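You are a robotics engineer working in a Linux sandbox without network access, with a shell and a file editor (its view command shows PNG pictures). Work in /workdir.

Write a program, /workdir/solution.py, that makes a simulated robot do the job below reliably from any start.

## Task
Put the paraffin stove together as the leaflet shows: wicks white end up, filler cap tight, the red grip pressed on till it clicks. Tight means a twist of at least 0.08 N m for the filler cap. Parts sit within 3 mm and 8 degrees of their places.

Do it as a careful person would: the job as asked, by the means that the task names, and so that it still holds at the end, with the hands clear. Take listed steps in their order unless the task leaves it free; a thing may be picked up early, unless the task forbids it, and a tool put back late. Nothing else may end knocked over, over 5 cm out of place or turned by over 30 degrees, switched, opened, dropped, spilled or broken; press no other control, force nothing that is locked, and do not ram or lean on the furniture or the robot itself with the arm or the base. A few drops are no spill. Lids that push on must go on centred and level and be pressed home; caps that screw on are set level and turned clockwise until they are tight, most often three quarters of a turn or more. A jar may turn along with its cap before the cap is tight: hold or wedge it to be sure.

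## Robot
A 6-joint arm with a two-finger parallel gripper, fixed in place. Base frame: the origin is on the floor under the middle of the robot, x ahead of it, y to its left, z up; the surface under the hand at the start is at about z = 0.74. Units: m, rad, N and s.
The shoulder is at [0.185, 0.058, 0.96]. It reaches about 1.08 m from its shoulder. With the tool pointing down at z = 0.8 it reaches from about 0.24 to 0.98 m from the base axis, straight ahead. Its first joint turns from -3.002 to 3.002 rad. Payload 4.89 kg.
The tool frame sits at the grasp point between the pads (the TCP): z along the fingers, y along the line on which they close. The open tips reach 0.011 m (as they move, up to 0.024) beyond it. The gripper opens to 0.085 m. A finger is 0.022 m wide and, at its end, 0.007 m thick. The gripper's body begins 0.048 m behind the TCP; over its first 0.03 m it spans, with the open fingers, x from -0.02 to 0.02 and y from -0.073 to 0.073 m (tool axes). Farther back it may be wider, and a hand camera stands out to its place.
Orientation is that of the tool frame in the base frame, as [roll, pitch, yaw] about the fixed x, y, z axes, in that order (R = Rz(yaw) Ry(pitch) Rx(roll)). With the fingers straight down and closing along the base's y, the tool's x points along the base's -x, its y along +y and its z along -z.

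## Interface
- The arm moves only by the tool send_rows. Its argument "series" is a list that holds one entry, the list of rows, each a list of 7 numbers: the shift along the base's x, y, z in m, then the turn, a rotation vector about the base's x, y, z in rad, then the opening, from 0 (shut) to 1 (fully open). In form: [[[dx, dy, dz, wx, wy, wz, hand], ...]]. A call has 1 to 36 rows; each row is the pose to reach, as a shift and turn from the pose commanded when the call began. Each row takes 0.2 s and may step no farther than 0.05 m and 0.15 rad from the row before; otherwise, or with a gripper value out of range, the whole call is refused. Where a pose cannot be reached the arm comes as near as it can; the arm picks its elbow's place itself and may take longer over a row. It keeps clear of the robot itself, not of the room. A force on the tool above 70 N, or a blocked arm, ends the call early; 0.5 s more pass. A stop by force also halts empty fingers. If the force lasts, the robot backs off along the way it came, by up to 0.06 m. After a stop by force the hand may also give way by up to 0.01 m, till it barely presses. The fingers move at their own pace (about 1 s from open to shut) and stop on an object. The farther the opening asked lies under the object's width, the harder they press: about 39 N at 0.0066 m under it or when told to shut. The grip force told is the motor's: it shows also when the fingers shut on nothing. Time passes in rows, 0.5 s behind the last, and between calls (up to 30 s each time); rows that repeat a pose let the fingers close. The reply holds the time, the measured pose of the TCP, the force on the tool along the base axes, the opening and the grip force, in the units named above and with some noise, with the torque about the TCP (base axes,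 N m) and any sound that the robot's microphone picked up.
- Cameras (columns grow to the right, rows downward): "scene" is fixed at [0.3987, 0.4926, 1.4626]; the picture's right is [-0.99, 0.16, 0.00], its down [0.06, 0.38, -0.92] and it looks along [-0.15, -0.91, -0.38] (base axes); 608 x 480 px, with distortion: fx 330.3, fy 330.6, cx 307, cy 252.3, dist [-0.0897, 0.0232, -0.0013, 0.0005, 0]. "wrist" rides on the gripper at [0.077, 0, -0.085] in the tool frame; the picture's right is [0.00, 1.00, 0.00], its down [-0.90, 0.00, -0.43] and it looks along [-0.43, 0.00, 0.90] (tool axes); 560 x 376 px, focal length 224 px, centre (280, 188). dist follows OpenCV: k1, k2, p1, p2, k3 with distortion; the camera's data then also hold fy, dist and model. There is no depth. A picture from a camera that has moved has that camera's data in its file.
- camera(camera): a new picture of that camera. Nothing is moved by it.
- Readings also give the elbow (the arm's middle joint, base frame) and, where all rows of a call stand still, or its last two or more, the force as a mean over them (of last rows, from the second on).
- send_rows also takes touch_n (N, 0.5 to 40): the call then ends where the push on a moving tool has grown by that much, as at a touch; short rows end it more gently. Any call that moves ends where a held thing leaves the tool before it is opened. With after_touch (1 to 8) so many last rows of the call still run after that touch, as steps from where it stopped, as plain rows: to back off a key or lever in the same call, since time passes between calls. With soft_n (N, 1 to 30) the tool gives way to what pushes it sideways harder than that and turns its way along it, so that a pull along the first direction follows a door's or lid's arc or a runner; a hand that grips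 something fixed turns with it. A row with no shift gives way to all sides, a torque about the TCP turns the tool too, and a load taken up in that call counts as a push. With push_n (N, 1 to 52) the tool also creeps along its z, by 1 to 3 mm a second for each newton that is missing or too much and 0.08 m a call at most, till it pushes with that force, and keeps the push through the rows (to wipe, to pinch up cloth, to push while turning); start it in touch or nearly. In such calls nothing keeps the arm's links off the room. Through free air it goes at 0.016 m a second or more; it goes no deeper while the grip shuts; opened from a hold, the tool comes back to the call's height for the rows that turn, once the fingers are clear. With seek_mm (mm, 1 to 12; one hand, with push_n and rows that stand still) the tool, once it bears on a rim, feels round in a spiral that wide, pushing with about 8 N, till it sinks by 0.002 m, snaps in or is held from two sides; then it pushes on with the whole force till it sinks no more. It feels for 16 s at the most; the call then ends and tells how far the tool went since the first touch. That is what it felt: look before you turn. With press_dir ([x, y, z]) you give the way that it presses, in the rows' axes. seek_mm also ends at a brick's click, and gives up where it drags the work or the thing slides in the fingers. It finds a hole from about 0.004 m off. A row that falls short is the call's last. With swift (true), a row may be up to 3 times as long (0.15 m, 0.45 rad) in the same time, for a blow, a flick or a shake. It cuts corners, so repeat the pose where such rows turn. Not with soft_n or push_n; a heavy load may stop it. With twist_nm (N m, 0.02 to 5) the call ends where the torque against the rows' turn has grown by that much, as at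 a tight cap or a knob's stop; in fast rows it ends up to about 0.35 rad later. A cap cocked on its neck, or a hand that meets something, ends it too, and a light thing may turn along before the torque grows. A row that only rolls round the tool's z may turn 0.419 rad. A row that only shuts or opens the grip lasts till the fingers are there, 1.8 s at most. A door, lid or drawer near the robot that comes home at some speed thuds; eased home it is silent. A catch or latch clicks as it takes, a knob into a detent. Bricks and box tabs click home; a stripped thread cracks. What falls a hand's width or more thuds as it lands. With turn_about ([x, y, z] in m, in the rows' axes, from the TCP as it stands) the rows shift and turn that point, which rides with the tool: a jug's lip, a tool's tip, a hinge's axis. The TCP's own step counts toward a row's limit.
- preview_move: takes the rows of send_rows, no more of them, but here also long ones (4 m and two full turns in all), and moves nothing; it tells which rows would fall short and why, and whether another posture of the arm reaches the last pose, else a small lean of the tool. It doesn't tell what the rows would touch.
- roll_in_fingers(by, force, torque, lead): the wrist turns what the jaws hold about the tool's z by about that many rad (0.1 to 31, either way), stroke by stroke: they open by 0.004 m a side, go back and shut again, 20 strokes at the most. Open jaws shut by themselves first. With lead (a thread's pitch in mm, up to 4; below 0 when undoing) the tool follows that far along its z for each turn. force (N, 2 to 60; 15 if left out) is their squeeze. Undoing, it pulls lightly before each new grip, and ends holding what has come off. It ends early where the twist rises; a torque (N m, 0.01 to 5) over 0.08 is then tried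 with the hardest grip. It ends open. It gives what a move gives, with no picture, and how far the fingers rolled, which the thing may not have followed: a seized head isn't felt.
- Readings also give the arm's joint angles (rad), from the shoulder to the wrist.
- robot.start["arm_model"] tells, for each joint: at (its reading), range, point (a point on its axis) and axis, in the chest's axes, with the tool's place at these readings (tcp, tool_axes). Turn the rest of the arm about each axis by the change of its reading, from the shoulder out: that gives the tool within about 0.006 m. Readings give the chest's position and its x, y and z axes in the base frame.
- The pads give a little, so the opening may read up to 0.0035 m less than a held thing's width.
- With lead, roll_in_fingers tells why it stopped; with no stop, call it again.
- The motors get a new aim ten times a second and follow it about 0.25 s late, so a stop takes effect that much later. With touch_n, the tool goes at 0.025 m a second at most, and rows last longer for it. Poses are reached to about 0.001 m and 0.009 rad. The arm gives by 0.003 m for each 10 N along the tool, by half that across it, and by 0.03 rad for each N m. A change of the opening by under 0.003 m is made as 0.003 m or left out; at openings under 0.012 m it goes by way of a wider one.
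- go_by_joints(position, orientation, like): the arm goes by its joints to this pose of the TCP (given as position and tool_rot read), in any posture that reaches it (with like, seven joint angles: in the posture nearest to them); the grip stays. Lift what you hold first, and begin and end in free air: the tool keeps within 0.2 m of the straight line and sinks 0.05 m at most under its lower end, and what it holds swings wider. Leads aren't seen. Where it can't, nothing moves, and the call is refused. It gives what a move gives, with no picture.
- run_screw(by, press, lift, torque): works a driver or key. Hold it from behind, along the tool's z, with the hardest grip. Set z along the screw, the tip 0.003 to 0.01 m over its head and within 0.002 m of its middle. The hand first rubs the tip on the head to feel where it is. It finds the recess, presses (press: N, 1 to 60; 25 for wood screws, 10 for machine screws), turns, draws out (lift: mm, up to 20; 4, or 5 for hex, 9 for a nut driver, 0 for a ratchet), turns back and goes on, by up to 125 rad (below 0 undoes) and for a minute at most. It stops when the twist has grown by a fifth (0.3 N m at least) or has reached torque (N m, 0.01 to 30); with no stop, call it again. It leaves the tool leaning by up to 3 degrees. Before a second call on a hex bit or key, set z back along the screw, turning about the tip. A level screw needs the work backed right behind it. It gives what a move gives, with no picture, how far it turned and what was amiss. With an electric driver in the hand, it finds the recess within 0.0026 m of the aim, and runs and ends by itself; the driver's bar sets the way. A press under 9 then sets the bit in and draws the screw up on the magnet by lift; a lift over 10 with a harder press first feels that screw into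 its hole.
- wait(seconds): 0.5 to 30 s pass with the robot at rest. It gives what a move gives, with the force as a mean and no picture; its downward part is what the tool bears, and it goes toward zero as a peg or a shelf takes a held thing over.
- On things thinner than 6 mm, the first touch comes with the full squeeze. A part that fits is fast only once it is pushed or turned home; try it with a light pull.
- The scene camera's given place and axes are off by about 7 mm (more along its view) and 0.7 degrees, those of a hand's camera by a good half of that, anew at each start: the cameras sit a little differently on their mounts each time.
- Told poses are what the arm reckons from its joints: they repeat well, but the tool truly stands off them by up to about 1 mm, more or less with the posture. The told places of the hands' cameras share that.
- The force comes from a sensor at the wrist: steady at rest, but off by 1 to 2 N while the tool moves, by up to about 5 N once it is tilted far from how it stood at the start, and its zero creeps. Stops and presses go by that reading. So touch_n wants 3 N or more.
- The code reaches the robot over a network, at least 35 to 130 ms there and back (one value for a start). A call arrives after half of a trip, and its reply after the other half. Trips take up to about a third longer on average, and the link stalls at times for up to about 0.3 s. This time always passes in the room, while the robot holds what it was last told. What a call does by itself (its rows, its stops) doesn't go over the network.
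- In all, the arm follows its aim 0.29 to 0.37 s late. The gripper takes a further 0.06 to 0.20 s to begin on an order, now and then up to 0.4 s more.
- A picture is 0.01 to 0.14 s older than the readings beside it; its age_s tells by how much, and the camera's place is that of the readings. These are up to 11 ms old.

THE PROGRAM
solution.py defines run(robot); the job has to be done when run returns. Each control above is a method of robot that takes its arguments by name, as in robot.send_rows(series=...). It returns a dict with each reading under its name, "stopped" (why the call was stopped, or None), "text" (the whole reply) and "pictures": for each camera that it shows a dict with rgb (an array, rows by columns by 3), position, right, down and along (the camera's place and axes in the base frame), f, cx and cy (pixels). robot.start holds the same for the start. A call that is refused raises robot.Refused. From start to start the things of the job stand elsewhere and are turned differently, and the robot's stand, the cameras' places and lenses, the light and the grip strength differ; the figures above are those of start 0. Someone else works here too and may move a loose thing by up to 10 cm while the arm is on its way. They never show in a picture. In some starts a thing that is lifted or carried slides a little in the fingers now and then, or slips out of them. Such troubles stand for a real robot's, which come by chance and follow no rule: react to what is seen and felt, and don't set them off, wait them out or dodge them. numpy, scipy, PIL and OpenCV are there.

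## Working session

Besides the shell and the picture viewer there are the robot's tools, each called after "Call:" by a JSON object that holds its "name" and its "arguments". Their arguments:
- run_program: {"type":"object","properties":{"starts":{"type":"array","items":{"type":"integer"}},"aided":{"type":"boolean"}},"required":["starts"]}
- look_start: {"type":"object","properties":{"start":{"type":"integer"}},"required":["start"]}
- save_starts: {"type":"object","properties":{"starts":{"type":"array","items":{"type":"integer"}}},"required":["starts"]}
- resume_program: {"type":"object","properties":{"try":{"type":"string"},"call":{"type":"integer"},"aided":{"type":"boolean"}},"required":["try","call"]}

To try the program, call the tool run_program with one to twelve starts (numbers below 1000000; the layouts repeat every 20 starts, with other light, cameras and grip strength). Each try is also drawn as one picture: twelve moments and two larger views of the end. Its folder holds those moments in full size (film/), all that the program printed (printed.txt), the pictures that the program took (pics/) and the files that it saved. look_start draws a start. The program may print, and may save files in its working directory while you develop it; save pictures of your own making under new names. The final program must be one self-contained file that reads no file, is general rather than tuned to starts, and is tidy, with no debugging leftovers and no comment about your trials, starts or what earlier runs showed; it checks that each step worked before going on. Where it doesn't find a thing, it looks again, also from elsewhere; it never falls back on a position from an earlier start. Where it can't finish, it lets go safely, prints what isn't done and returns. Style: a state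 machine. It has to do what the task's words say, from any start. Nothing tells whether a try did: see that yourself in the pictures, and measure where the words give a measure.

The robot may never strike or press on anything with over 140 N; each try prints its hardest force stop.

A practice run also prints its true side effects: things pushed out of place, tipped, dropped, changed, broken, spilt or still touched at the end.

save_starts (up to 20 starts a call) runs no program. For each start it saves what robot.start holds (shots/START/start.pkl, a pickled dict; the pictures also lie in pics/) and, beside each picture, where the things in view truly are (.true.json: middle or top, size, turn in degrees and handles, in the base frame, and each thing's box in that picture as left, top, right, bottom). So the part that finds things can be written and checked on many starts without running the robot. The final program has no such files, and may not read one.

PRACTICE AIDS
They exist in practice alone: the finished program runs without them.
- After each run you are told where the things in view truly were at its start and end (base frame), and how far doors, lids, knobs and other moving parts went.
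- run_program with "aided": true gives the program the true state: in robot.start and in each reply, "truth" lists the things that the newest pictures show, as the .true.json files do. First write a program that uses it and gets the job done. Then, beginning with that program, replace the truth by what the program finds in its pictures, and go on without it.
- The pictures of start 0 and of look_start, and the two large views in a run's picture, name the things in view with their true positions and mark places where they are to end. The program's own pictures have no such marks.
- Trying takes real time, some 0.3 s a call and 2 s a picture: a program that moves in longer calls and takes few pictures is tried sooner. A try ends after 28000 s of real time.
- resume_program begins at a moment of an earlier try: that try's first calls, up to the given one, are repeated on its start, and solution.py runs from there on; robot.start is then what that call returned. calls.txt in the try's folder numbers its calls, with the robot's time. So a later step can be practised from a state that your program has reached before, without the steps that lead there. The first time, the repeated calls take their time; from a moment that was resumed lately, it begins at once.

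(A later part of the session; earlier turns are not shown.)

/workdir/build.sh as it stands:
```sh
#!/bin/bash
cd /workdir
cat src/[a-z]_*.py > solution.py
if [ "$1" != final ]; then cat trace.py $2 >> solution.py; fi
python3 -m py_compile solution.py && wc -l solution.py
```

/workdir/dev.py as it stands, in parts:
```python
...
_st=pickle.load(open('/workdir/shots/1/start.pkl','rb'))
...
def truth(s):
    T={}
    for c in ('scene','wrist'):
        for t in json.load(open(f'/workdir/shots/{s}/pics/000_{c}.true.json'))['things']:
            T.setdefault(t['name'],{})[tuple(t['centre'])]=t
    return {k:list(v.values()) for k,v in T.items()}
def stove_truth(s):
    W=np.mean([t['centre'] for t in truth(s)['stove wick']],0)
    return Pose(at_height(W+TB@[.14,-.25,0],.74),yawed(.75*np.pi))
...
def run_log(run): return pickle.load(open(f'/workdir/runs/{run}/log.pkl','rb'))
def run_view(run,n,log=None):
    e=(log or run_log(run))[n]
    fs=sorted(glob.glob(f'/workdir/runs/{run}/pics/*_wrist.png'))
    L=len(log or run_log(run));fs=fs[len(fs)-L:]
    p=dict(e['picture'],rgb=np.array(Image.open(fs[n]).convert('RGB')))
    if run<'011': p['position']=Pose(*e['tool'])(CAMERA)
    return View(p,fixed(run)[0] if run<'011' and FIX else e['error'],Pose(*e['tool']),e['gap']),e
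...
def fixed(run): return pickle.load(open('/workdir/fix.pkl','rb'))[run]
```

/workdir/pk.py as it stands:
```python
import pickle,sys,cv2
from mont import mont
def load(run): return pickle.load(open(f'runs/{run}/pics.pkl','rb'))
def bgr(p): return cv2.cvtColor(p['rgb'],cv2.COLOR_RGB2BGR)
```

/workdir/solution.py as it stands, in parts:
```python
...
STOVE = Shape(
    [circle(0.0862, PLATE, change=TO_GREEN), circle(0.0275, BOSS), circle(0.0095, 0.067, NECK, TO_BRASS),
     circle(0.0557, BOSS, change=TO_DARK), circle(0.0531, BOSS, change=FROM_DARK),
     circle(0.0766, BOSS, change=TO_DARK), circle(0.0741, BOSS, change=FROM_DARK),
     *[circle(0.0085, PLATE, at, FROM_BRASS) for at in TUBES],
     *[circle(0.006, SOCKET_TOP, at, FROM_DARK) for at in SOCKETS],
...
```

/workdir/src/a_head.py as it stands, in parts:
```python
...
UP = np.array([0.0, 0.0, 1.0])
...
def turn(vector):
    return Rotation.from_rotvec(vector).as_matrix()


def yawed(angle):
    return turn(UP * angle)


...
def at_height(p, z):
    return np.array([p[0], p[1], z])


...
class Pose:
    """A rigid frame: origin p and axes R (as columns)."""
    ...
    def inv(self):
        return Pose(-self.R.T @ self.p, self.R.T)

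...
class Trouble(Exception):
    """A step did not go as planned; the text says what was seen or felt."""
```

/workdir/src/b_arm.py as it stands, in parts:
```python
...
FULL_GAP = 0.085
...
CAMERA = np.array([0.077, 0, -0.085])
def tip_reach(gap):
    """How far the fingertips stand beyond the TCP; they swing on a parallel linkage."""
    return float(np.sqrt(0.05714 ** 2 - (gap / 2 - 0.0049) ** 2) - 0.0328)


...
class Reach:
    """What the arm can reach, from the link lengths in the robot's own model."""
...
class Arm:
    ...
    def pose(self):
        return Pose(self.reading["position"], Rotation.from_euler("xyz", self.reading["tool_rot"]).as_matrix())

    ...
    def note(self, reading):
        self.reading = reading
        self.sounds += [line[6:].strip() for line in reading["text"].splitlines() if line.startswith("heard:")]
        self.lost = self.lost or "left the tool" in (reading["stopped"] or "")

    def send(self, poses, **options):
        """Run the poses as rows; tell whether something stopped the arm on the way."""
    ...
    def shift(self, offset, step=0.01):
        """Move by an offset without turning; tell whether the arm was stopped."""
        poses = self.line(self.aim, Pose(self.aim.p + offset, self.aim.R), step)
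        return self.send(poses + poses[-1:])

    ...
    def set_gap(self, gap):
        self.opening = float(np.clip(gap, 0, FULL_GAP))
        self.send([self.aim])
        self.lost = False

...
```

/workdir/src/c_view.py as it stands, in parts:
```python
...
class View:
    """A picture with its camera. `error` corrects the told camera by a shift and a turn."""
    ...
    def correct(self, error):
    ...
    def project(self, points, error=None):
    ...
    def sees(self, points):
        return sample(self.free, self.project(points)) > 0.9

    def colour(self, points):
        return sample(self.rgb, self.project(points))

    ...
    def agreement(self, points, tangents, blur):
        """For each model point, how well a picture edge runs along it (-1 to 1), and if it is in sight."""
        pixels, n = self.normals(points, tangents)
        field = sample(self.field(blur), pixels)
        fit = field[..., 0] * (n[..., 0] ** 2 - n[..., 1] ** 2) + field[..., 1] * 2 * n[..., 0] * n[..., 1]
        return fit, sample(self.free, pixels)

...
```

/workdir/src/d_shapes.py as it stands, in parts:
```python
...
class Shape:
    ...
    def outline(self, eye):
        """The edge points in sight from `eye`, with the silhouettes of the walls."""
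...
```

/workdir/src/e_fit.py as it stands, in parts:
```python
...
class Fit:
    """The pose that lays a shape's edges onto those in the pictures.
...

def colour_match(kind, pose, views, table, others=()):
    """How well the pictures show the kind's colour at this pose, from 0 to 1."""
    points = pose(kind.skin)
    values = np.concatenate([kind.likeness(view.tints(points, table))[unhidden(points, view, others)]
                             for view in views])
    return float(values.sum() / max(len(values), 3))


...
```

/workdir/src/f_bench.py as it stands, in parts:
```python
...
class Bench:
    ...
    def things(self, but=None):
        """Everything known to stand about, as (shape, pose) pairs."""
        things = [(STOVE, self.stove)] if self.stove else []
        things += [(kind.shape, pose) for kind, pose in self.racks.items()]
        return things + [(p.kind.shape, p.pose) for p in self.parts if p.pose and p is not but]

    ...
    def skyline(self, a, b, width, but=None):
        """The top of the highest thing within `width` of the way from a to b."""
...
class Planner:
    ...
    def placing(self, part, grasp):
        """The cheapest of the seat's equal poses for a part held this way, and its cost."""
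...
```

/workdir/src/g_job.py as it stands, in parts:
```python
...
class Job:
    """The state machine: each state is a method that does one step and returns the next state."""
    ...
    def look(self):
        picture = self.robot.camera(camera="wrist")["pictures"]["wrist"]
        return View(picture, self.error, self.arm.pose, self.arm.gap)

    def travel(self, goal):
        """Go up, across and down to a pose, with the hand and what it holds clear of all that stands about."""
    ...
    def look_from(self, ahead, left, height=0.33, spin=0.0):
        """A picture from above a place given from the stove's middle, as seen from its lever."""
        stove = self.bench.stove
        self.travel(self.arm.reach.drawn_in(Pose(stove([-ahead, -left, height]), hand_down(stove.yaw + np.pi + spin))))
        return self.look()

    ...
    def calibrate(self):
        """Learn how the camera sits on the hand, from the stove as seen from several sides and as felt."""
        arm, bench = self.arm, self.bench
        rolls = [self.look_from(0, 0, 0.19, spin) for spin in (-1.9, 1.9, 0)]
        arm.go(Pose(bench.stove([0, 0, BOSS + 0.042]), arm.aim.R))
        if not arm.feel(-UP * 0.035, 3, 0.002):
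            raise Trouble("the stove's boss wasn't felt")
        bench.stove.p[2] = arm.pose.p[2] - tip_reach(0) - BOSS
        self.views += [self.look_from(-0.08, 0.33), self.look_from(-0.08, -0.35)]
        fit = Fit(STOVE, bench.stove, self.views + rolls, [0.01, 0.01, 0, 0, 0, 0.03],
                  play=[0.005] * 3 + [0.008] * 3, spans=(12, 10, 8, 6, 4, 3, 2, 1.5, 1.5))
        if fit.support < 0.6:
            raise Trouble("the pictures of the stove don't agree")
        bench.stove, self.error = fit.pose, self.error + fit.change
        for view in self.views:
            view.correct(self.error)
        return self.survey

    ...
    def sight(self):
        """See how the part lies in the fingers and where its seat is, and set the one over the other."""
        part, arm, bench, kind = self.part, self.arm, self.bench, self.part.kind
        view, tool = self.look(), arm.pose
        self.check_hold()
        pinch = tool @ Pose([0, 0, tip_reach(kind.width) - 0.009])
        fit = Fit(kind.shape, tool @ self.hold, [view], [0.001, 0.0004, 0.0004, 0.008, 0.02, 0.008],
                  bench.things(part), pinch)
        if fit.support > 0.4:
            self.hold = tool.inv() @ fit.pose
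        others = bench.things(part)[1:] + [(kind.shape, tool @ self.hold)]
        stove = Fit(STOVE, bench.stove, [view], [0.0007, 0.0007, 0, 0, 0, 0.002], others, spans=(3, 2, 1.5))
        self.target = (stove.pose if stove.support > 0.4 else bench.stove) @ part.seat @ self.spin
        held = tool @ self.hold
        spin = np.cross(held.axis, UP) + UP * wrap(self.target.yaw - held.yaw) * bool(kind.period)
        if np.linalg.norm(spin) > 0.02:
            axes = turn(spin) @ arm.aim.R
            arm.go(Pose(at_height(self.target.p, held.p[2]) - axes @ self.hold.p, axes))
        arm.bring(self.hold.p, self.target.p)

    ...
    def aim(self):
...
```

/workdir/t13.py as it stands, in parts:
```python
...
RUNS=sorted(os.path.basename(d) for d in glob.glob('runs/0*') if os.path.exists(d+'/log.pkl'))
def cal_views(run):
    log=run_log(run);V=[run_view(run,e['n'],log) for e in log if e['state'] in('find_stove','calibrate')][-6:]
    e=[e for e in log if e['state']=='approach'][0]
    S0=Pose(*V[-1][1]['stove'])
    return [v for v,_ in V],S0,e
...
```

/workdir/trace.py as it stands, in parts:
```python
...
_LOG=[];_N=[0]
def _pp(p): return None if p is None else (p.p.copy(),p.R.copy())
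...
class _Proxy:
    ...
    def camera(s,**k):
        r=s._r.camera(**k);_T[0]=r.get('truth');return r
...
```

```bash
cd /workdir && cat dev.py t18.py t19.py t13.py; ls runs runs/010*start34 runs/010*start34/pics | head -100
```

```text
import glob,pickle,json,time
for f in sorted(glob.glob('/workdir/src/[a-z]_*.py')): exec(compile(open(f).read(),f,'exec'))
from pk import *
np.set_printoptions(precision=4,suppress=True,linewidth=200)
TB=yawed(-np.pi/4)
def overlay(view,items,scale=3,box=None,mask=False,gain=1.0,others=()):
    im=cv2.resize(np.clip(view.picture['rgb'][...,::-1]*float(gain),0,255).astype(np.uint8),None,fx=scale,fy=scale,interpolation=cv2.INTER_CUBIC)
    allp=[]
    if mask:
        m=cv2.resize(view.free,None,fx=scale,fy=scale,interpolation=cv2.INTER_NEAREST)<.5
        im[m]=im[m]*.8+np.array([40,0,40])
    for sh,po in items:
        e=in_sight(sh,po,view,others)
        px=view.project(po(e[:,:3]));allp.append(view.project(po(sh.edges[:,:3])))
        for q in px: cv2.circle(im,tuple(np.round(((q+.5)*scale-.5)*4).astype(int).tolist()),4,(255,0,255),-1,cv2.LINE_AA,2)
    if box:
        a=np.vstack(allp);c=((a.min(0)+a.max(0))/2+.5)*scale
        im=cv2.getRectSubPix(im,(box,box),(float(round(c[0]))+.5,float(round(c[1]))+.5))
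    return im
def views_of(run,err=np.zeros(6)):
    out=[]
    for p in load(run):
        if 'tool' in p: t=Pose(*p['tool']);g=p['gap']
        else:
            t=told_pose(p)@MOUNT1.inv();g=p.get('gap',0.085)
        out.append(View(p,err,t,g))
    return out
_st=pickle.load(open('/workdir/shots/1/start.pkl','rb'))
MOUNT1=Pose(_st['position'],Rotation.from_euler('xyz',_st['tool_rot']).as_matrix()).inv()@told_pose(_st['pictures']['wrist'])
def truth(s):
    T={}
    for c in ('scene','wrist'):
        for t in json.load(open(f'/workdir/shots/{s}/pics/000_{c}.true.json'))['things']:
            T.setdefault(t['name'],{})[tuple(t['centre'])]=t
    return {k:list(v.values()) for k,v in T.items()}
def stove_truth(s):
    W=np.mean([t['centre'] for t in truth(s)['stove wick']],0)
    return Pose(at_height(W+TB@[.14,-.25,0],.74),yawed(.75*np.pi))
CAL1=np.array([-0.0034,0.005,-0.0007,0.0065,0.0041,-0.0019])
def measure(name,obs,make,x0,shape=None,spans=(2,1.5,1.2,1.0),sig=None):
    """obs: list of (view,pose); make(x)->edges"""
    x=np.array(x0,float);sig=np.ones(len(x))*.01 if sig is None else np.array(sig)
    for span in spans:
        pairs=[];n=0
        for v,po in obs:
            e=make(x);keep=v.sees(po(e[:,:3]))&(((po.inv()(v.camera.p)-e[:,:3])*e[:,6:9]).sum(1)>=0)
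            if shape is not None: keep&=~shape.hides(po.inv()(v.camera.p),e[:,:3],-.0012)
            if not keep.any(): continue
            ok,pl,no=v.edges_near(po(e[:,:3]),e[:,3:6]@po.R.T,e[:,9:],span)
            pairs.append((v,po,(ok>.3)&keep,pl,no));n+=keep.sum()
        def res(y):
            e=make(y);return np.concatenate([((v.project(po(e[:,:3]))-pl)*no).sum(1)[ok] for v,po,ok,pl,no in pairs]+[(y-x0)/sig])
        r=least_squares(res,x,loss='cauchy',f_scale=.4,x_scale=.001,diff_step=None);x=r.x
    print(f'{name:14s}',np.round(x*1000,2),'med %.2f'%np.median(abs(r.fun)),'sup %.2f'%((abs(r.fun)<.6).sum()/n),n)
    return x
def circ(r,z,at=(0,0),change=PLAIN,n=48,facing=0):
    a=np.arange(n)*TAU/n
    return edge_rows(at_height(at,z)+r*radial(a),radial(a+np.pi/2),change,facing)
def dsc(r,z0,z1,at=(0,0),change=PLAIN,n=48): return np.vstack([circ(r,z0,at,change,n,1),circ(r,z1,at,change,n,-1)])
def seg(a,b,change=PLAIN,n=12,facing=0):
    a=np.array(a,float);b=np.array(b,float);s=(np.arange(n)+.5)[:,None]/n
    return edge_rows(a+(b-a)*s,np.tile(unit(b-a),(n,1)),change,facing)
def blk(x0,x1,y,z0,z1,change=PLAIN,n=12):
    c=[(x1,y),(x0,y),(x0,-y),(x1,-y),(x1,y)]
    return np.vstack([seg((*c[i],z),(*c[i+1],z),change,n,f) for i in range(4) for z,f in ((z0,1),(z1,-1))])
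def calibrated(s):
    V=views_of(f'007_start{s}');S=stove_truth(s)
    f=Fit(STOVE,S,V,[.01,.01,0,0,0,.03],play=[.005]*3+[.008]*3,spans=(10,8,6,4,3,2,1.5,1.5))
    for v in V: v.correct(f.change)
    return V,f
from PIL import Image
def run_log(run): return pickle.load(open(f'/workdir/runs/{run}/log.pkl','rb'))
def run_view(run,n,log=None):
    e=(log or run_log(run))[n]
    fs=sorted(glob.glob(f'/workdir/runs/{run}/pics/*_wrist.png'))
    L=len(log or run_log(run));fs=fs[len(fs)-L:]
    p=dict(e['picture'],rgb=np.array(Image.open(fs[n]).convert('RGB')))
    if run<'011': p['position']=Pose(*e['tool'])(CAMERA)
    return View(p,fixed(run)[0] if run<'011' and FIX else e['error'],Pose(*e['tool']),e['gap']),e
def bench_of(e):
    b=Bench();b.stove=Pose(*e['stove'])
    for k in (WICK_STAND,POST_STAND):
        if k.name in e['racks']: b.racks[k]=Pose(*e['racks'][k.name])
    for p,q in zip(b.parts,e['poses']): p.pose=q and Pose(*q)
    return b

FIX=False
def fixed(run): return pickle.load(open('/workdir/fix.pkl','rb'))[run]
exec(open('/workdir/t13.py').read().split("if __name__")[0])
out={}
for run in RUNS:
    s=int(run.split('start')[1]);V,S0,e=cal_views(run);T=stove_truth(s%20);t=time.time()
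    best=None;tried=[]
    for guess in 0.007*np.vstack([np.zeros(6),np.eye(6)[:3],-np.eye(6)[:3]]):
        for v in V: v.correct(guess)
        S=Pose(S0.p+at_height(V[0].told.R@guess[:3],0),S0.R)
        f=Fit(STOVE,S,V,[0.01,0.01,0,0,0,0.03],play=[0.006]*3+[0.008]*3,spans=(12,10,8,6,4,3,2,1.5,1.5))
        tried.append('%.2f'%f.support)
        if best is None or f.support>best[0].support: best=f,guess+f.change
    f,err=best;out[run]=(err,(f.pose.p,f.pose.R))
    print(run,' '.join(tried),'d',np.round((f.pose.p-T.p)*1000,1),np.round(err*1000,1),'%.0fs'%(time.time()-t),flush=True)
pickle.dump(out,open('fix.pkl','wb'))
exec(open('/workdir/t13.py').read().split("if __name__")[0])
FIX=True
import collections
def held_fit(kind,pose,view,others):
    pinch=view.tool@Pose([0,0,tip_reach(kind.width)-0.009])
    still=Fit(kind.shape,pose,[view],[0.001,0.0007,0.0003,0.008,0.02,0.008],others,pinch)
    edges=kind.shape.outline(pose.inv()(view.camera.p))
    far=np.linalg.norm(pose(edges[:,:3])-pinch.p,axis=1).max()
    trials=[]
    for swing in (np.arange(-12,13)*min(0.003/far,0.05) if kind.period else [-.02,0,.02]):
        for slide in np.arange(0,min(kind.shape.height-kind.tips-.002,.024),0.0015):
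            tried=pinch@Pose([0,0,0],turn([0,swing,0]))@pinch.inv()@Pose(pose.p-UP*slide,pose.R)
            fit,seen=view.agreement(tried(edges[:,:3]),edges[:,3:6]@tried.R.T,1)
            trials.append(((fit*seen).sum()/(seen.sum()+0.2*len(edges))-0.1*abs(swing),slide,swing,tried))
    trials.sort(key=lambda t:-t[0])
    picks=[]
    for t in trials:
        if all(abs(t[1]-p[1])+abs(t[2]-p[2])*far>0.005 for p in picks): picks.append(t)
        if len(picks)==4: break
    fits=[Fit(kind.shape,t[3],[view],[0.0003,0.0007,0.0015,0.008,0.02,0.008],others,pinch,spans=(3,2,1.5)) for t in picks]
    return still,max(fits,key=lambda f:f.support)
stats=collections.defaultdict(list)
for run in RUNS:
    log=run_log(run)
    for e in log:
        if e['state']=='approach':
            # redo the pick with the fixed camera
            v,_=run_view(run,e['n'],log);b=bench_of(e);part=b.parts[e['part']];k=part.kind;first=True
            S=Pose(*fixed(run)[1]);d=S.p-b.stove.p
            f=Fit(k.shape,Pose(part.pose.p+d,part.pose.R),[v],[.001,.001,0,0,0,0] if part.stand else [.003,.003,0,0,0,.03*bool(k.period)],b.things(part))
            g=Fit(k.shape,part.pose,[View(v.picture|{'position':log[e['n']]['picture']['position']},e['error'],v.tool,v.gap)],[.001,.001,0,0,0,0] if part.stand else [.003,.003,0,0,0,.03*bool(k.period)],b.things(part))
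            dp=f.pose.p-g.pose.p
        if e['state']=='aim' and first:
            first=False
            v,_=run_view(run,e['n'],log);b=bench_of(e);part=b.parts[e['part']];k=part.kind
            tool=v.tool;h=Pose(*e['hold']);h.p[0]+=(dp@ptool.R)[0]
            still,slid=held_fit(k,tool@h,v,b.things(part))
            mid=lambda p:p([0,0,k.shape.height/2])
            T=e.get('truth');tr=None
            if T and k is not POT_RING:
                T=T['things'] if isinstance(T,dict) else T
                T=[t for t in T if k.name.split()[-1] in t['name']]
                if T: tr=np.array(min(T,key=lambda t:np.linalg.norm(t['centre']-mid(still.pose)))['centre'])
            dz=(mid(slid.pose)-mid(still.pose))@tool.R*1000
            stats[k.name].append((still.support,slid.support,*(((tr-mid(still.pose))@tool.R*1000) if tr is not None else [np.nan]*3)))
            if (slid.support>still.support+.02 and abs(dz[2])>1.5) or (tr is not None and np.linalg.norm(tr-mid(still.pose))>.0028):
                print(run,e['n'],k.name,'%.2f %.2f'%(still.support,slid.support),'slid-still',np.round(dz,1),'true-still',None if tr is None else np.round((tr-mid(still.pose))@tool.R*1000,1),flush=True)
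        if e['state']=='approach': ptool=Pose(*e['tool'])
for k,x in stats.items():
    x=np.array(x);print(k,len(x),'still',np.round(np.percentile(x[:,0],[0,10,50]),2),'err med',np.round(np.nanmedian(x[:,2:],0),1),'mad',np.round(1.5*np.nanmedian(abs(x[:,2:]-np.nanmedian(x[:,2:],0)),0),1))
exec(open('/workdir/dev.py').read())
import os,sys
RUNS=sorted(os.path.basename(d) for d in glob.glob('runs/0*') if os.path.exists(d+'/log.pkl'))
def cal_views(run):
    log=run_log(run);V=[run_view(run,e['n'],log) for e in log if e['state'] in('find_stove','calibrate')][-6:]
    e=[e for e in log if e['state']=='approach'][0]
    S0=Pose(*V[-1][1]['stove'])
    return [v for v,_ in V],S0,e
if __name__=='__main__':
  for run in RUNS:
    s=int(run.split('start')[1]);V,S0,e=cal_views(run);T=stove_truth(s%20)
    def rep(f): return '%.2f d=%s yaw %.1f err %s'%(f.support,np.round((f.pose.p-T.p)*1000,1),1000*wrap(f.pose.yaw-T.yaw),np.round(f.change*1000,1))
    f=Fit(STOVE,S0,V,[0.01,0.01,0,0,0,0.03],play=[0.005]*3+[0.008]*3,spans=(12,10,8,6,4,3,2,1.5,1.5))
    print(run,rep(f))
    if f.support<.8:
        T2=Pose(at_height(T.p,S0.p[2]),T.R)
        g=Fit(STOVE,T2,V,[0.0003,0.0003,0,0,0,0.001],play=[0.005]*3+[0.008]*3,spans=(12,10,8,6,4,3,2,1.5,1.5));print('        from truth',rep(g))
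runs:
002_start1
003_start1
004_start1
005_start1
006_start1
007_start10
007_start19
007_start4
007_start5
007_start6
007_start7
008_start1
009_start20
009_start22
009_start23
009_start24
009_start25
009_start26
010_start27
010_start28
010_start29
010_start30
010_start31
010_start32
010_start33
010_start34
010_start35
010_start36
010_start37
010_start38

runs/010_start34:
calls.txt
film
film.png
log.pkl
pics
printed.txt
solution.py
trace.txt

runs/010_start34/pics:
000_scene.json
000_scene.png
000_wrist.json
000_wrist.png
001_scene.json
001_scene.png
003_wrist.json
003_wrist.png
006_wrist.json
006_wrist.png
010_wrist.json
010_wrist.png
013_wrist.json
013_wrist.png
018_wrist.json
018_wrist.png
021_wrist.json
021_wrist.png
024_wrist.json
024_wrist.png
031_wrist.json
031_wrist.png
038_wrist.json
038_wrist.png
045_wrist.json
045_wrist.png
047_wrist.json
047_wrist.png
054_wrist.json
054_wrist.png
069_wrist.json
069_wrist.png
071_wrist.json
071_wrist.png
078_wrist.json
078_wrist.png
085_wrist.json
085_wrist.png
088_wrist.json
088_wrist.png
095_wrist.json
095_wrist.png
100_wrist.json
100_wrist.png
103_wrist.json
103_wrist.png
110_wrist.json
110_wrist.png
113_wrist.json
113_wrist.png
115_wrist.json
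115_wrist.png
117_wrist.json
117_wrist.png
124_wrist.json
124_wrist.png
130_wrist.json
```

View /workdir/start0/pics/000_scene.png

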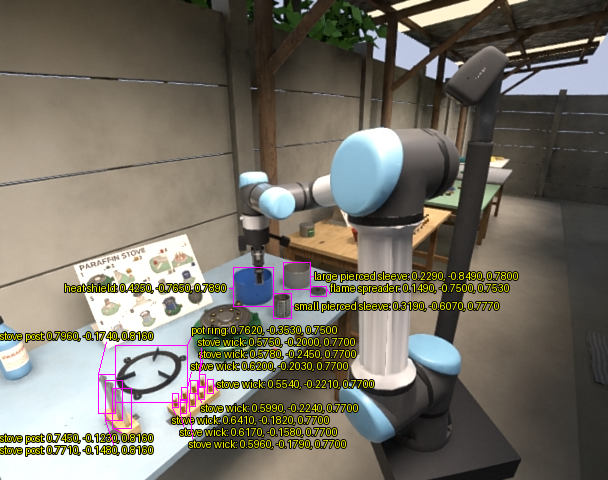

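```bash
cd /workdir && cat > t20.py <<'EOF'
exec(open('/workdir/dev.py').read())
run='010_start34';log=run_log(run)
ims=[]
for e in log:
    if e['state']=='lost':
        v,_=run_view(run,e['n'],log);ims.append(cv2.resize(v.picture['rgb'][...,::-1],None,fx=1.5,fy=1.5,interpolation=cv2.INTER_CUBIC))
ims.append(cv2.resize(run_view(run,0,log)[0].picture['rgb'][...,::-1],None,fx=1.5,fy=1.5))
cv2.imwrite('v/a.png',np.vstack([np.hstack(ims[:2]),np.hstack(ims[2:4])]))
EOF
python3 t20.py; cat runs/010_start34/printed.txt | tail -20; grep -n -B12 -A6 "left the tool" runs/010_start34/trace.txt | cut -c1-220
```

```text
carry: stopped in row 11: the held thing left the tool; the commanded pose is now the measured one
LOST wick [22.3 65.4 205.8]
   [0.6, -0.39, 0.746] 90 [55.1 -167.4 6.1]
160-     colour 1.00
161-approach wick#4
162-      t228.1 [620.9 -272.3 847.4] F [0.0, -0.3, -0.1] gap 22.8 
163-   pic 19
164-     fit WICK sup 0.91 44 [0.1 0.4 0.0 0.0 0.0 0.0] 
165-     colour 1.00
166-take wick#4
167-      t229.3 [621.1 -272.2 830.0] F [0.0, -1.0, 0.1] gap 22.8 
168-      t231.3 [620.9 -272.3 808.1] F [-0.1, -0.3, 0.0] gap 22.8 
169-      t232.8 [620.9 -272.3 808.1] F [-0.2, -0.2, 0.2] gap 10.4 
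170-carry wick#4
171-      t234.9 [620.9 -272.2 848.3] F [-0.1, -0.4, -0.7] gap 10.4 
172:      t237.8 [542.9 -481.9 945.7] F [-0.3, -0.4, -0.3] gap 0.0 heard: thud | stopped in row 11: the held thing left the tool; the commanded pose is now the measured one
173:  !! Trouble('stopped in row 11: the held thing left the tool; the commanded pose is now the measured one')
174-      t239.4 [500.5 -439.6 1009.9] F [-0.3, -0.6, -0.9] gap 0.0 
175-   pic 20
176-      t241.2 [592.5 -347.5 1010.1] F [-0.2, -0.9, -0.5] gap 0.0 
177-   pic 21
178-      t243.8 [408.5 -531.9 1010.1] F [0.1, -0.5, 0.0] gap 0.0 
179-   pic 22
```

View /workdir/v/a.png

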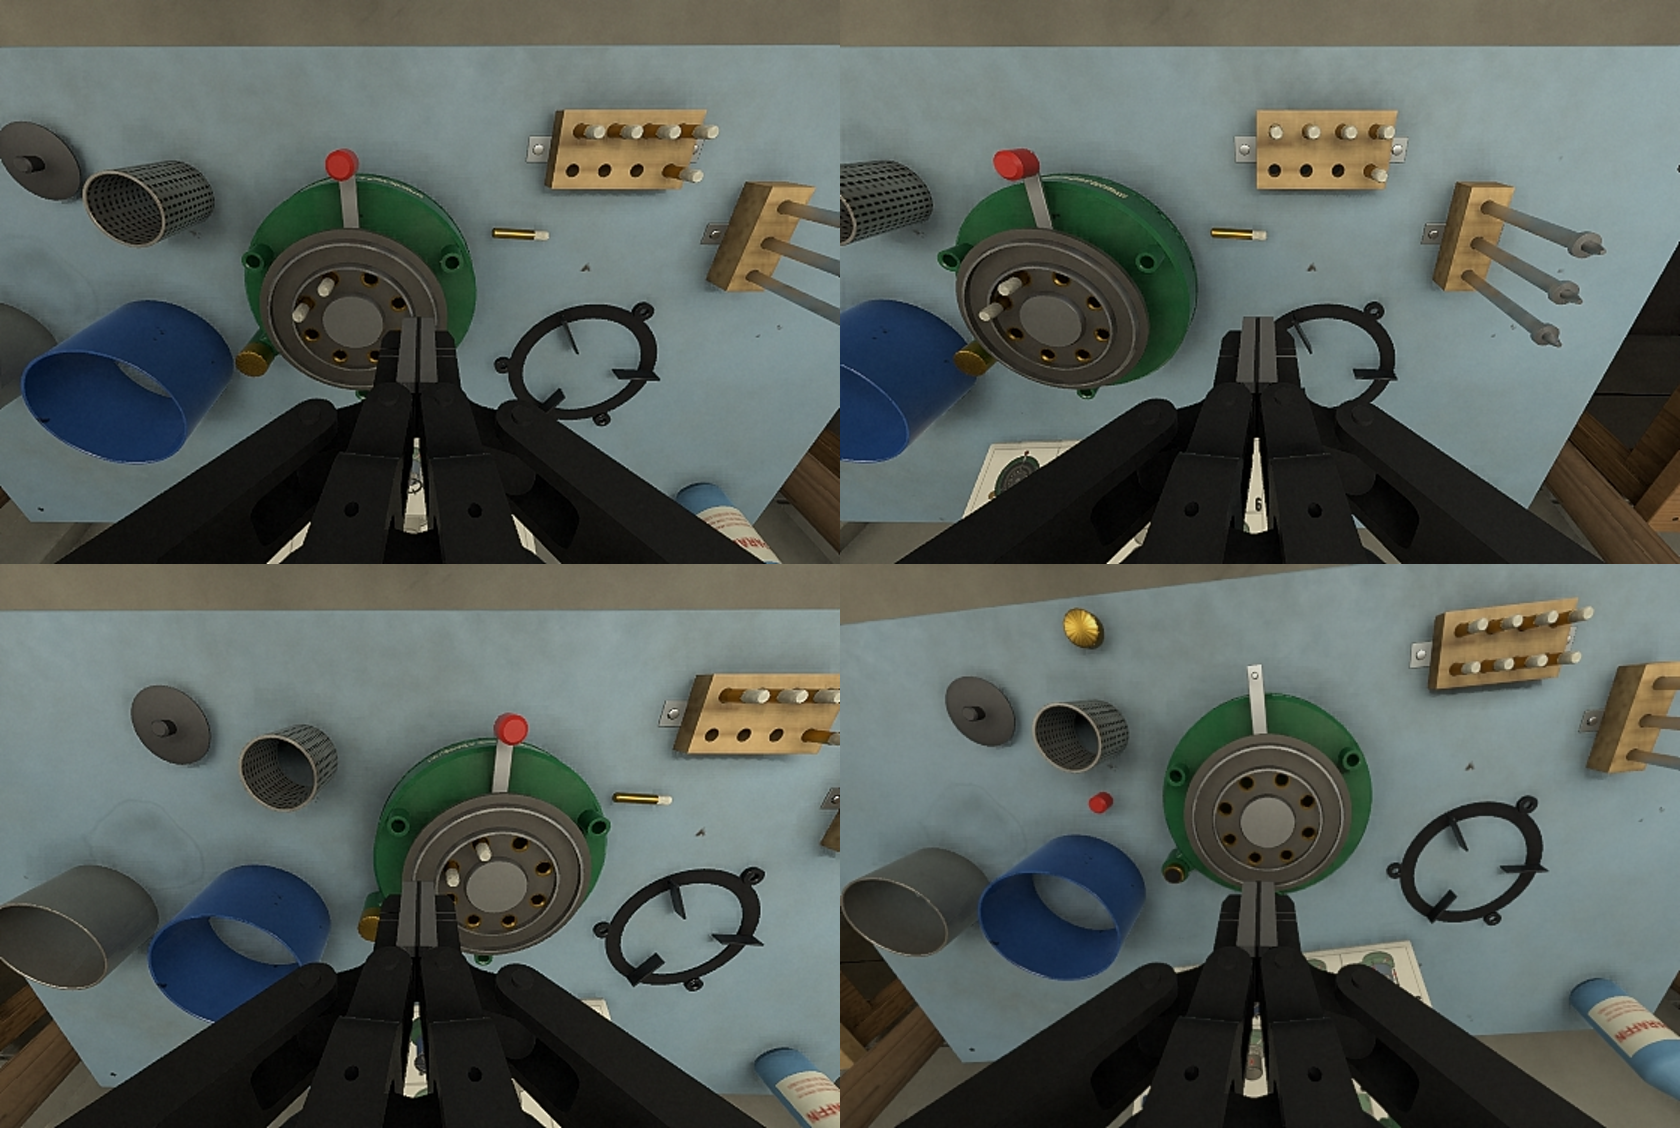

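```bash
cd /workdir && cat > t21.py <<'EOF'
exec(open('/workdir/dev.py').read())
m=_st['arm_model']
for k in m: print(k,np.array(m[k]))
r=Reach(_st);print(vars(r))
ims=[]
for s in (0,3,8,11,14,17):
    im=cv2.imread(f'shots/{s}/pics/000_scene.png');ims.append(im[150:480,0:480])
cv2.imwrite('v/a.png',np.vstack([np.hstack(ims[:3]),np.hstack(ims[3:])]))
print({k for s in range(20) for k in truth(s)})
EOF
python3 t21.py; grep -h -A3 "^tighten" runs/010_start3[0-2]/trace.txt | cut -c1-330; python3 - <<'EOF'
import pickle
s=pickle.load(open('/workdir/shots/1/start.pkl','rb'));print(s.keys())
EOF
```

```text
at [-0.4527  0.1808  0.      1.691   1.8722  1.571  -0.4527]
range [[-2.9671  2.9671]
 [-1.6581  1.9548]
 [ 0.      0.    ]
 [ 0.0349  2.8623]
 [-1.1519  4.7648]
 [-2.9671  2.9671]
 [-3.0543  3.0543]]
point [[ 0.06    0.      0.    ]
 [ 0.1204  0.1241  0.    ]
 [ 0.1204  0.1241  0.    ]
 [ 0.1318 -0.0271  0.4181]
 [ 0.4685 -0.1909  0.3019]
 [ 0.524  -0.0766  0.3019]
 [ 0.614  -0.1204  0.2019]]
axis [[ 0.      0.      1.    ]
 [ 0.4374  0.8993  0.    ]
 [ 0.      0.      0.    ]
 [ 0.4374  0.8993  0.    ]
 [-0.4374 -0.8993  0.    ]
 [-0.8993  0.4374 -0.0005]
 [ 0.0004 -0.0003 -1.    ]]
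slides [False False False False False False False]
tcp [ 0.614  -0.1205  0.0599]
tool_axes [[-1.     -0.0002 -0.0004]
 [-0.0002  1.     -0.0003]
 [ 0.0004 -0.0003 -1.    ]]
{'hand': np.float64(0.24204916999999998), 'root': array([0.06  , 0.0001, 0.96  ]), 'side': np.float64(0.13397690352279112), 'link': np.float64(0.0999363704773388), 'length': np.float64(0.8170900878185786)}
{'heat shield', 'flame spreader', 'small pierced sleeve', 'stove post', 'stove wick', 'large pierced sleeve', 'pot ring'}
tighten filler cap#0
      t118.7 [554.8 -538.2 824.8] F [-0.5, 0.7, 0.3] gap 50.0 fingers rolled: 7.994 | strokes: 4
      t157.3 [555.3 -538.1 823.3] F [-0.4, 0.6, 0.2] gap 50.0 fingers rolled: 4.468 | strokes: 4 | stopped: the twist at the wrist rose to the torque asked for
release filler cap#0
--
tighten filler cap#0
      t93.0 [625.1 -538.9 824.2] F [0.4, 0.4, -0.6] gap 50.4 fingers rolled: 7.994 | strokes: 4
      t131.3 [625.0 -538.9 823.2] F [0.4, 0.8, -0.9] gap 49.2 fingers rolled: 4.555 | strokes: 4 | stopped: the twist at the wrist rose to the torque asked for
release filler cap#0
--
tighten filler cap#0
      t93.3 [660.9 -574.6 825.7] F [-0.1, -0.2, -0.4] gap 50.2 fingers rolled: 7.994 | strokes: 4
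      t133.0 [660.5 -575.1 825.2] F [0.3, -0.7, 0.0] gap 49.5 fingers rolled: 4.468 | strokes: 4 | stopped: the twist at the wrist rose to the torque asked for
release filler cap#0
dict_keys(['stopped', 'text', 'time_s', 'position', 'tool_rot', 'contact_force', 'moment', 'finger_gap', 'grasp_force', 'joint angles', 'elbow', 'chest position', 'chest axes', 'pictures', 'arm_model'])
```

View /workdir/v/a.png

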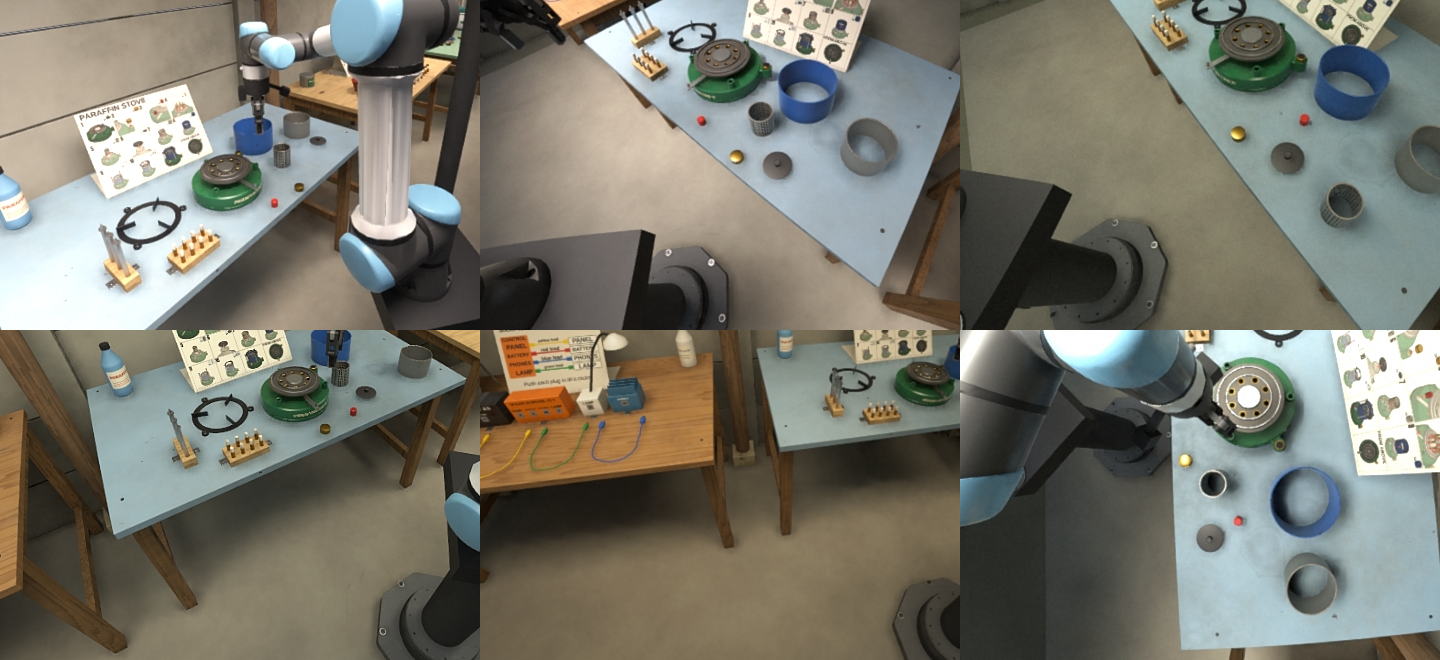

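```bash
cd /workdir && cat > t22.py <<'EOF'
exec(open('/workdir/t13.py').read().split("if __name__")[0])
FIX=True
ims=[]
for run in RUNS[:18]:
    V,S0,e=cal_views(run);S=Pose(*fixed(run)[1])
    xs=np.arange(-.5,.4,.004);ys=np.arange(-.7,.7,.004)
    g=S(np.stack([*np.meshgrid(xs,ys,indexing='ij'),np.zeros((len(xs),len(ys)))],-1))
    acc=np.zeros(g.shape);n=np.zeros(g.shape[:2])
    for v in [V[0]]+V[-2:]:
        s=v.sees(g);acc+=v.colour(g)*s[...,None];n+=s
    im=(acc/np.maximum(n,1)[...,None])[...,::-1].astype(np.uint8).copy()
    for x in (-.4,-.3,-.2,.2,.3): 
        r=int((x+.5)/.004);im[r,::4]=(0,0,255)
    ims.append(im)
cv2.imwrite('v/a.png',np.vstack([np.hstack(ims[i:i+4]) for i in range(0,16,4)]))
EOF
python3 t22.py
```

```text
(no output)
```

View /workdir/v/a.png

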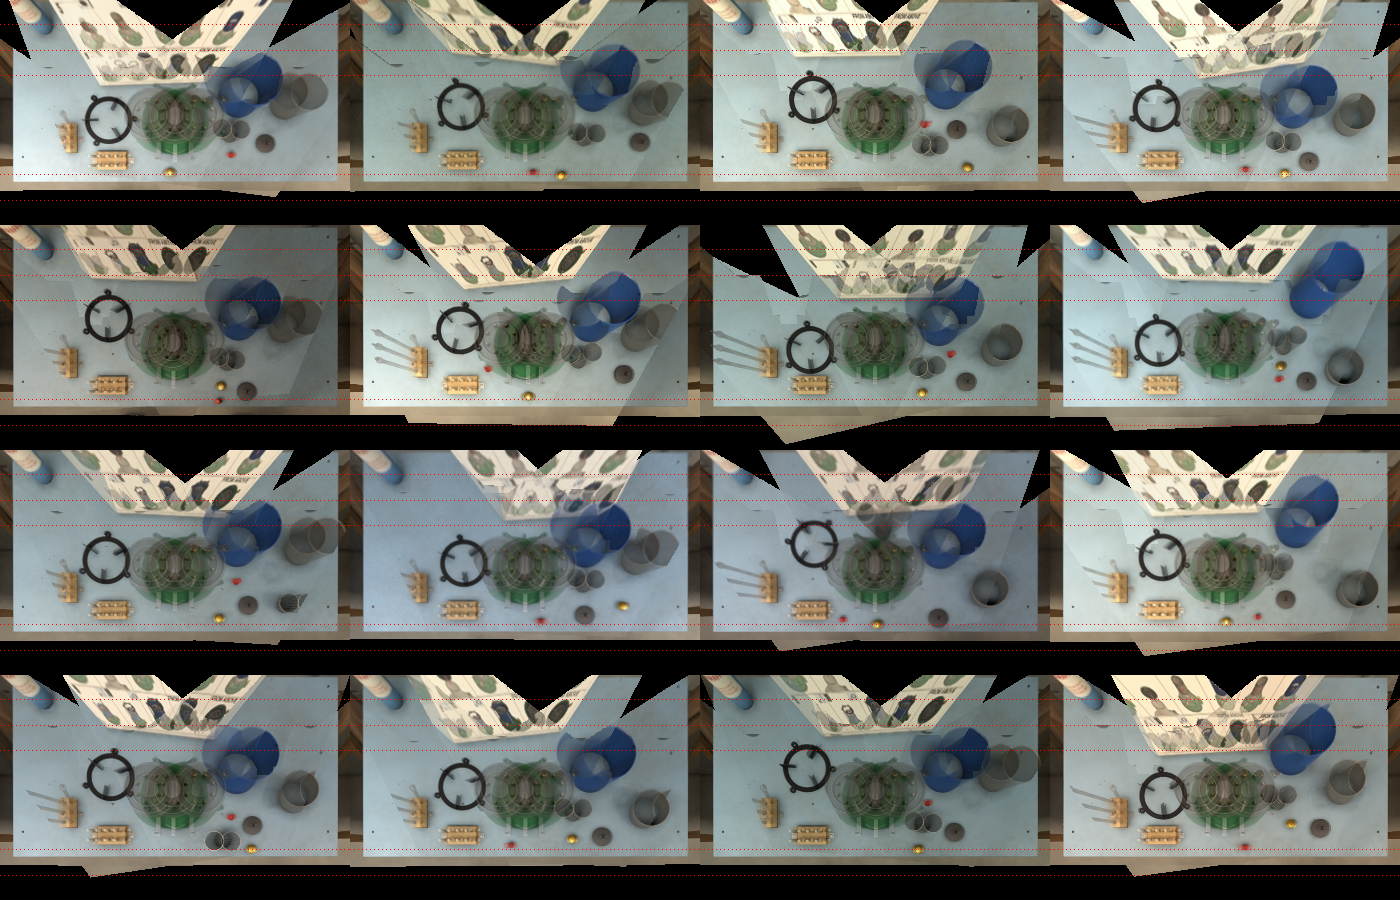

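```bash
cd /workdir && cat > t23.py <<'EOF'
exec(open('/workdir/dev.py').read())
s=11
st=pickle.load(open(f'shots/{s}/start.pkl','rb'))
for s in (0,):
    st=pickle.load(open(f'shots/{s}/start.pkl','rb'));v=View(st['pictures']['scene']);S=stove_truth(s)
    P=np.array([[105,345],[213,325],[187,234],[73,264.]])  # corners BL BR TR TL
    def corners(x):
        base=S([x[0],x[1],0]);R=S.R@yawed(x[2])@turn([0,-x[3],0])
        return np.array([[0,-x[4]/2,0],[0,x[4]/2,0],[0,x[4]/2,x[5]],[0,-x[4]/2,x[5]]])@R.T+base
    r=least_squares(lambda x:(v.project(corners(x))-P).ravel(),[-.2,0,0,.3,.4,.3]);print(r.x,r.fun)
EOF
python3 t23.py; python3 - <<'EOF'
import pickle
L=pickle.load(open('/workdir/runs/010_start34/log.pkl','rb'))
e=[e for e in L if e['state']=='lost'][0];T=e['truth'];T=T['things'] if isinstance(T,dict) else T
for t in T:
    if t.get('tilt') or 'wick' not in t['name']: print(t)
EOF
```

```text
[-0.2275 -0.1313 -0.3554  0.3505  0.3758  0.3213] [-3.0671  7.3018 -4.3362 -6.2474  2.8725  3.2736  4.1577 -4.465 ]
{'name': 'stove wick', 'centre': [0.6, -0.39, 0.746], 'size': [0.011, 0.011, 0.059], 'yaw': 132.0, 'tilt': 90, 'foot_top_z': [0.738, 0.753]}
{'name': 'small pierced sleeve', 'centre': [0.319, -0.612, 0.777], 'size': [0.066, 0.066, 0.075], 'yaw': -141.0, 'tilt': 0, 'foot_top_z': [0.74, 0.815]}
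{'name': 'large pierced sleeve', 'centre': [0.253, -0.947, 0.78], 'size': [0.122, 0.122, 0.08], 'yaw': 58.0, 'tilt': 0, 'foot_top_z': [0.74, 0.82]}
{'name': 'heat shield', 'centre': [0.409, -0.817, 0.789], 'size': [0.164, 0.164, 0.098], 'yaw': -136.0, 'tilt': 0, 'foot_top_z': [0.74, 0.838]}
{'name': 'flame spreader', 'centre': [0.207, -0.679, 0.753], 'size': [0.074, 0.074, 0.026], 'yaw': -123.0, 'tilt': 0, 'foot_top_z': [0.74, 0.766]}
{'name': 'stove post', 'centre': [0.745, -0.194, 0.816], 'size': [0.018, 0.018, 0.152], 'yaw': -135.0, 'tilt': 0, 'foot_top_z': [0.74, 0.892]}
{'name': 'stove post', 'centre': [0.771, -0.219, 0.816], 'size': [0.018, 0.018, 0.152], 'yaw': -135.0, 'tilt': 0, 'foot_top_z': [0.74, 0.892]}
{'name': 'stove post', 'centre': [0.796, -0.245, 0.816], 'size': [0.018, 0.018, 0.152], 'yaw': -135.0, 'tilt': 0, 'foot_top_z': [0.74, 0.892]}
{'name': 'pot ring', 'centre': [0.796, -0.452, 0.75], 'size': [0.201, 0.208, 0.021], 'yaw': 133.0, 'tilt': 0, 'foot_top_z': [0.74, 0.761]}
```

```bash
cd /workdir && python3 - <<'EOF'
import re
p='src/g_job.py';s=open(p).read()
s=s.replace('''        picture = self.robot.camera(camera="wrist")["pictures"]["wrist"]
        return View(picture, self.error, self.arm.pose, self.arm.gap)''','''        picture, tool = self.robot.camera(camera="wrist")["pictures"]["wrist"], self.arm.pose
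        return View(dict(picture, position=tool(CAMERA)), self.error, tool, self.arm.gap)''')
s=s.replace('''        fit = Fit(STOVE, bench.stove, self.views + rolls, [0.01, 0.01, 0, 0, 0, 0.03],
                  play=[0.005] * 3 + [0.008] * 3, spans=(12, 10, 8, 6, 4, 3, 2, 1.5, 1.5))
        if fit.support < 0.6:
            raise Trouble("the pictures of the stove don't agree")
        bench.stove, self.error = fit.pose, self.error + fit.change
''','''        fit, error = fit_camera(STOVE, bench.stove, self.views + rolls)
        if fit.support < 0.6:
            raise Trouble("the pictures of the stove don't agree")
        bench.stove, self.error = fit.pose, error
''')
s=s.replace('''        pinch = tool @ Pose([0, 0, tip_reach(kind.width) - 0.009])
        fit = Fit(kind.shape, tool @ self.hold, [view], [0.001, 0.0004, 0.0004, 0.008, 0.02, 0.008],
                  bench.things(part), pinch)
''','''        fit = fit_held(kind, tool @ self.hold, view, bench.things(part))
''')
open(p,'w').write(s)
p='src/e_fit.py';s=open(p).read()
s=s.replace('''def colour_match(''','''def fit_camera(shape, pose, views):
    """Fit a thing and the camera's mounting together, from several first guesses: the best Fit and error."""
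    results = []
    for guess in 0.007 * np.vstack([np.zeros(6), np.eye(6)[:3], -np.eye(6)[:3]]):
        for view in views:
            view.correct(guess)
        start = Pose(pose.p + at_height(views[0].told.R @ guess[:3], 0), pose.R)
        fit = Fit(shape, start, views, [0.01, 0.01, 0, 0, 0, 0.03], play=[0.006] * 3 + [0.008] * 3,
                  spans=(12, 10, 8, 6, 4, 3, 2, 1.5, 1.5))
        results.append((fit, guess + fit.change))
    return max(results, key=lambda result: result[0].support)


def fit_held(kind, pose, view, others):
    """Fit a part in the fingers, allowing that it has slid down or swung since it was taken."""
    pinch = view.tool @ Pose([0, 0, tip_reach(view.gap) - 0.009])
    still = Fit(kind.shape, pose, [view], [0.001, 0.0007, 0.0003, 0.008, 0.02, 0.008], others, pinch)
    edges = kind.shape.outline(pose.inv()(view.camera.p))
    lever = np.linalg.norm(pose(edges[:, :3]) - pinch.p, axis=1).max()
    guesses, scores = [], []
    for swing in np.arange(-12, 13) * 0.003 / lever if kind.period else (-0.02, 0, 0.02):
        for slide in np.arange(0, min(kind.shape.height - kind.tips - 0.002, 0.024), 0.0015):
            guess = pinch @ Pose([0, 0, 0], turn([0, swing, 0])) @ pinch.inv() @ Pose(pose.p - UP * slide, pose.R)
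            fit, seen = view.agreement(guess(edges[:, :3]), edges[:, 3:6] @ guess.R.T, 1)
            guesses.append((guess, np.array([slide, swing * lever])))
            scores.append((fit * seen).sum() / (seen.sum() + 0.2 * len(edges)) - 0.1 * abs(swing))
    picks = []
    for k in np.argsort(scores)[::-1]:
        if len(picks) < 4 and all(abs(guesses[k][1] - move).sum() > 0.005 for _, move in picks):
            picks.append(guesses[k])
    slid = max((Fit(kind.shape, guess, [view], [0.0003, 0.0007, 0.0015, 0.008, 0.02, 0.008], others, pinch,
                    spans=(3, 2, 1.5)) for guess, _ in picks), key=lambda fit: fit.support)
    return slid if slid.support > still.support + 0.1 else still


def colour_match(''',1)
open(p,'w').write(s)
EOF
cat > y2.py <<'EOF'

import random as _rn
def _seed(self): 
    if not hasattr(self,'_rng'):
        self._rng=r=_rn.Random(int(abs(self.arm.reading['time_s'])*1000+self.bench.stove.p[0]*1e6))
        P=self.bench.parts;self._drop=set();self._skip=set()
        for i in (0,1): (self._drop if r.random()<.85 else self._skip).add(i)
        w=list(range(2,10));r.shuffle(w);self._drop|=set(w[:3]);self._skip|=set(w[6:])
        if r.random()<.5:
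            self._drop|={10,11,12,13,17};self._skip|={14,15,16}
        else: self._drop|={14,15,16,17}
        for i in self._skip: P[i].seated=True
_choose0=Job.choose
def _choose(self): _seed(self);return _choose0(self)
_choose.__name__='choose';Job.choose=_choose
_carry0=Job.carry
def _carry(self):
    i=self.bench.parts.index(self.part)
    if i not in self._drop: return _carry0(self)
    part,arm,kind=self.part,self.arm,self.part.kind
    arm.shift(UP*(0.04 if part.stand else 0.015),0.008)
    seat=self.bench.seat(part)
    goal=self.planner.placing(part,self.hold.inv())[1]@self.hold.inv()
    top=self.bench.skyline(seat.p,seat.p,kind.shape.radius+0.02,part)
    rec=[];send=arm.send
    arm.send=lambda poses,**k:(rec.extend(poses),(_ for _ in ()).throw(StopIteration))
    try: self.travel(Pose(goal.p+UP*(top+0.022-seat.p[2]),goal.R))
    except (StopIteration,RuntimeError): pass
    del arm.send
    n=self._rng.randrange(len(rec));rec=rec[:n+4]
    if len(rec)>30: arm.send(rec[:-20]);n-=len(rec)-20;rec=rec[-20:]
    rows=[[*map(float,q.p-arm.aim.p),*map(float,Rotation.from_matrix(q.R@arm.aim.R.T).as_rotvec()),0 if k<n else min((kind.width+.012)/FULL_GAP,1)] for k,q in enumerate(rec)]
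    arm.opening=kind.width+.012
    arm.note(self.robot.send_rows(series=[rows]));arm.aim=arm.pose
    arm.shift(UP*.04,.02)
    self._st='lost';self.hold=None;S=self.bench.stove
    c=S.inv()((part.pose.p+arm.pose.p)/2);self._last=part.pose;part.pose=None;arm.opening=0.
    for a,l,sp in ((-.03,0,0),(0,.16,0),(0,-.16,0),(.13,0,1.6),(-.15,0,-1.6)):
        self.look_from(min(a-c[0],.1),l-c[1],.27,sp)
        _LOG[-1].update(centre=S(c),last=_pp(self._last))
    part.seated=True
    return self.choose
_carry.__name__='carry';Job.carry=_carry
def _rec(self):
    arm,part=self.arm,self.part
    if part is None: return None
    part.setbacks+=1
    if part.setbacks>1 or self.hold: part.seated=True
    if self.hold: part.pose=None
    self.hold=None
    arm.set_gap(part.kind.width + part.kind.play);arm.shift(UP*.04)
    return self.choose
_rec.__name__='recover';Job.recover=_rec
EOF
./build.sh dev y2.py
```

```text
1326 solution.py
```

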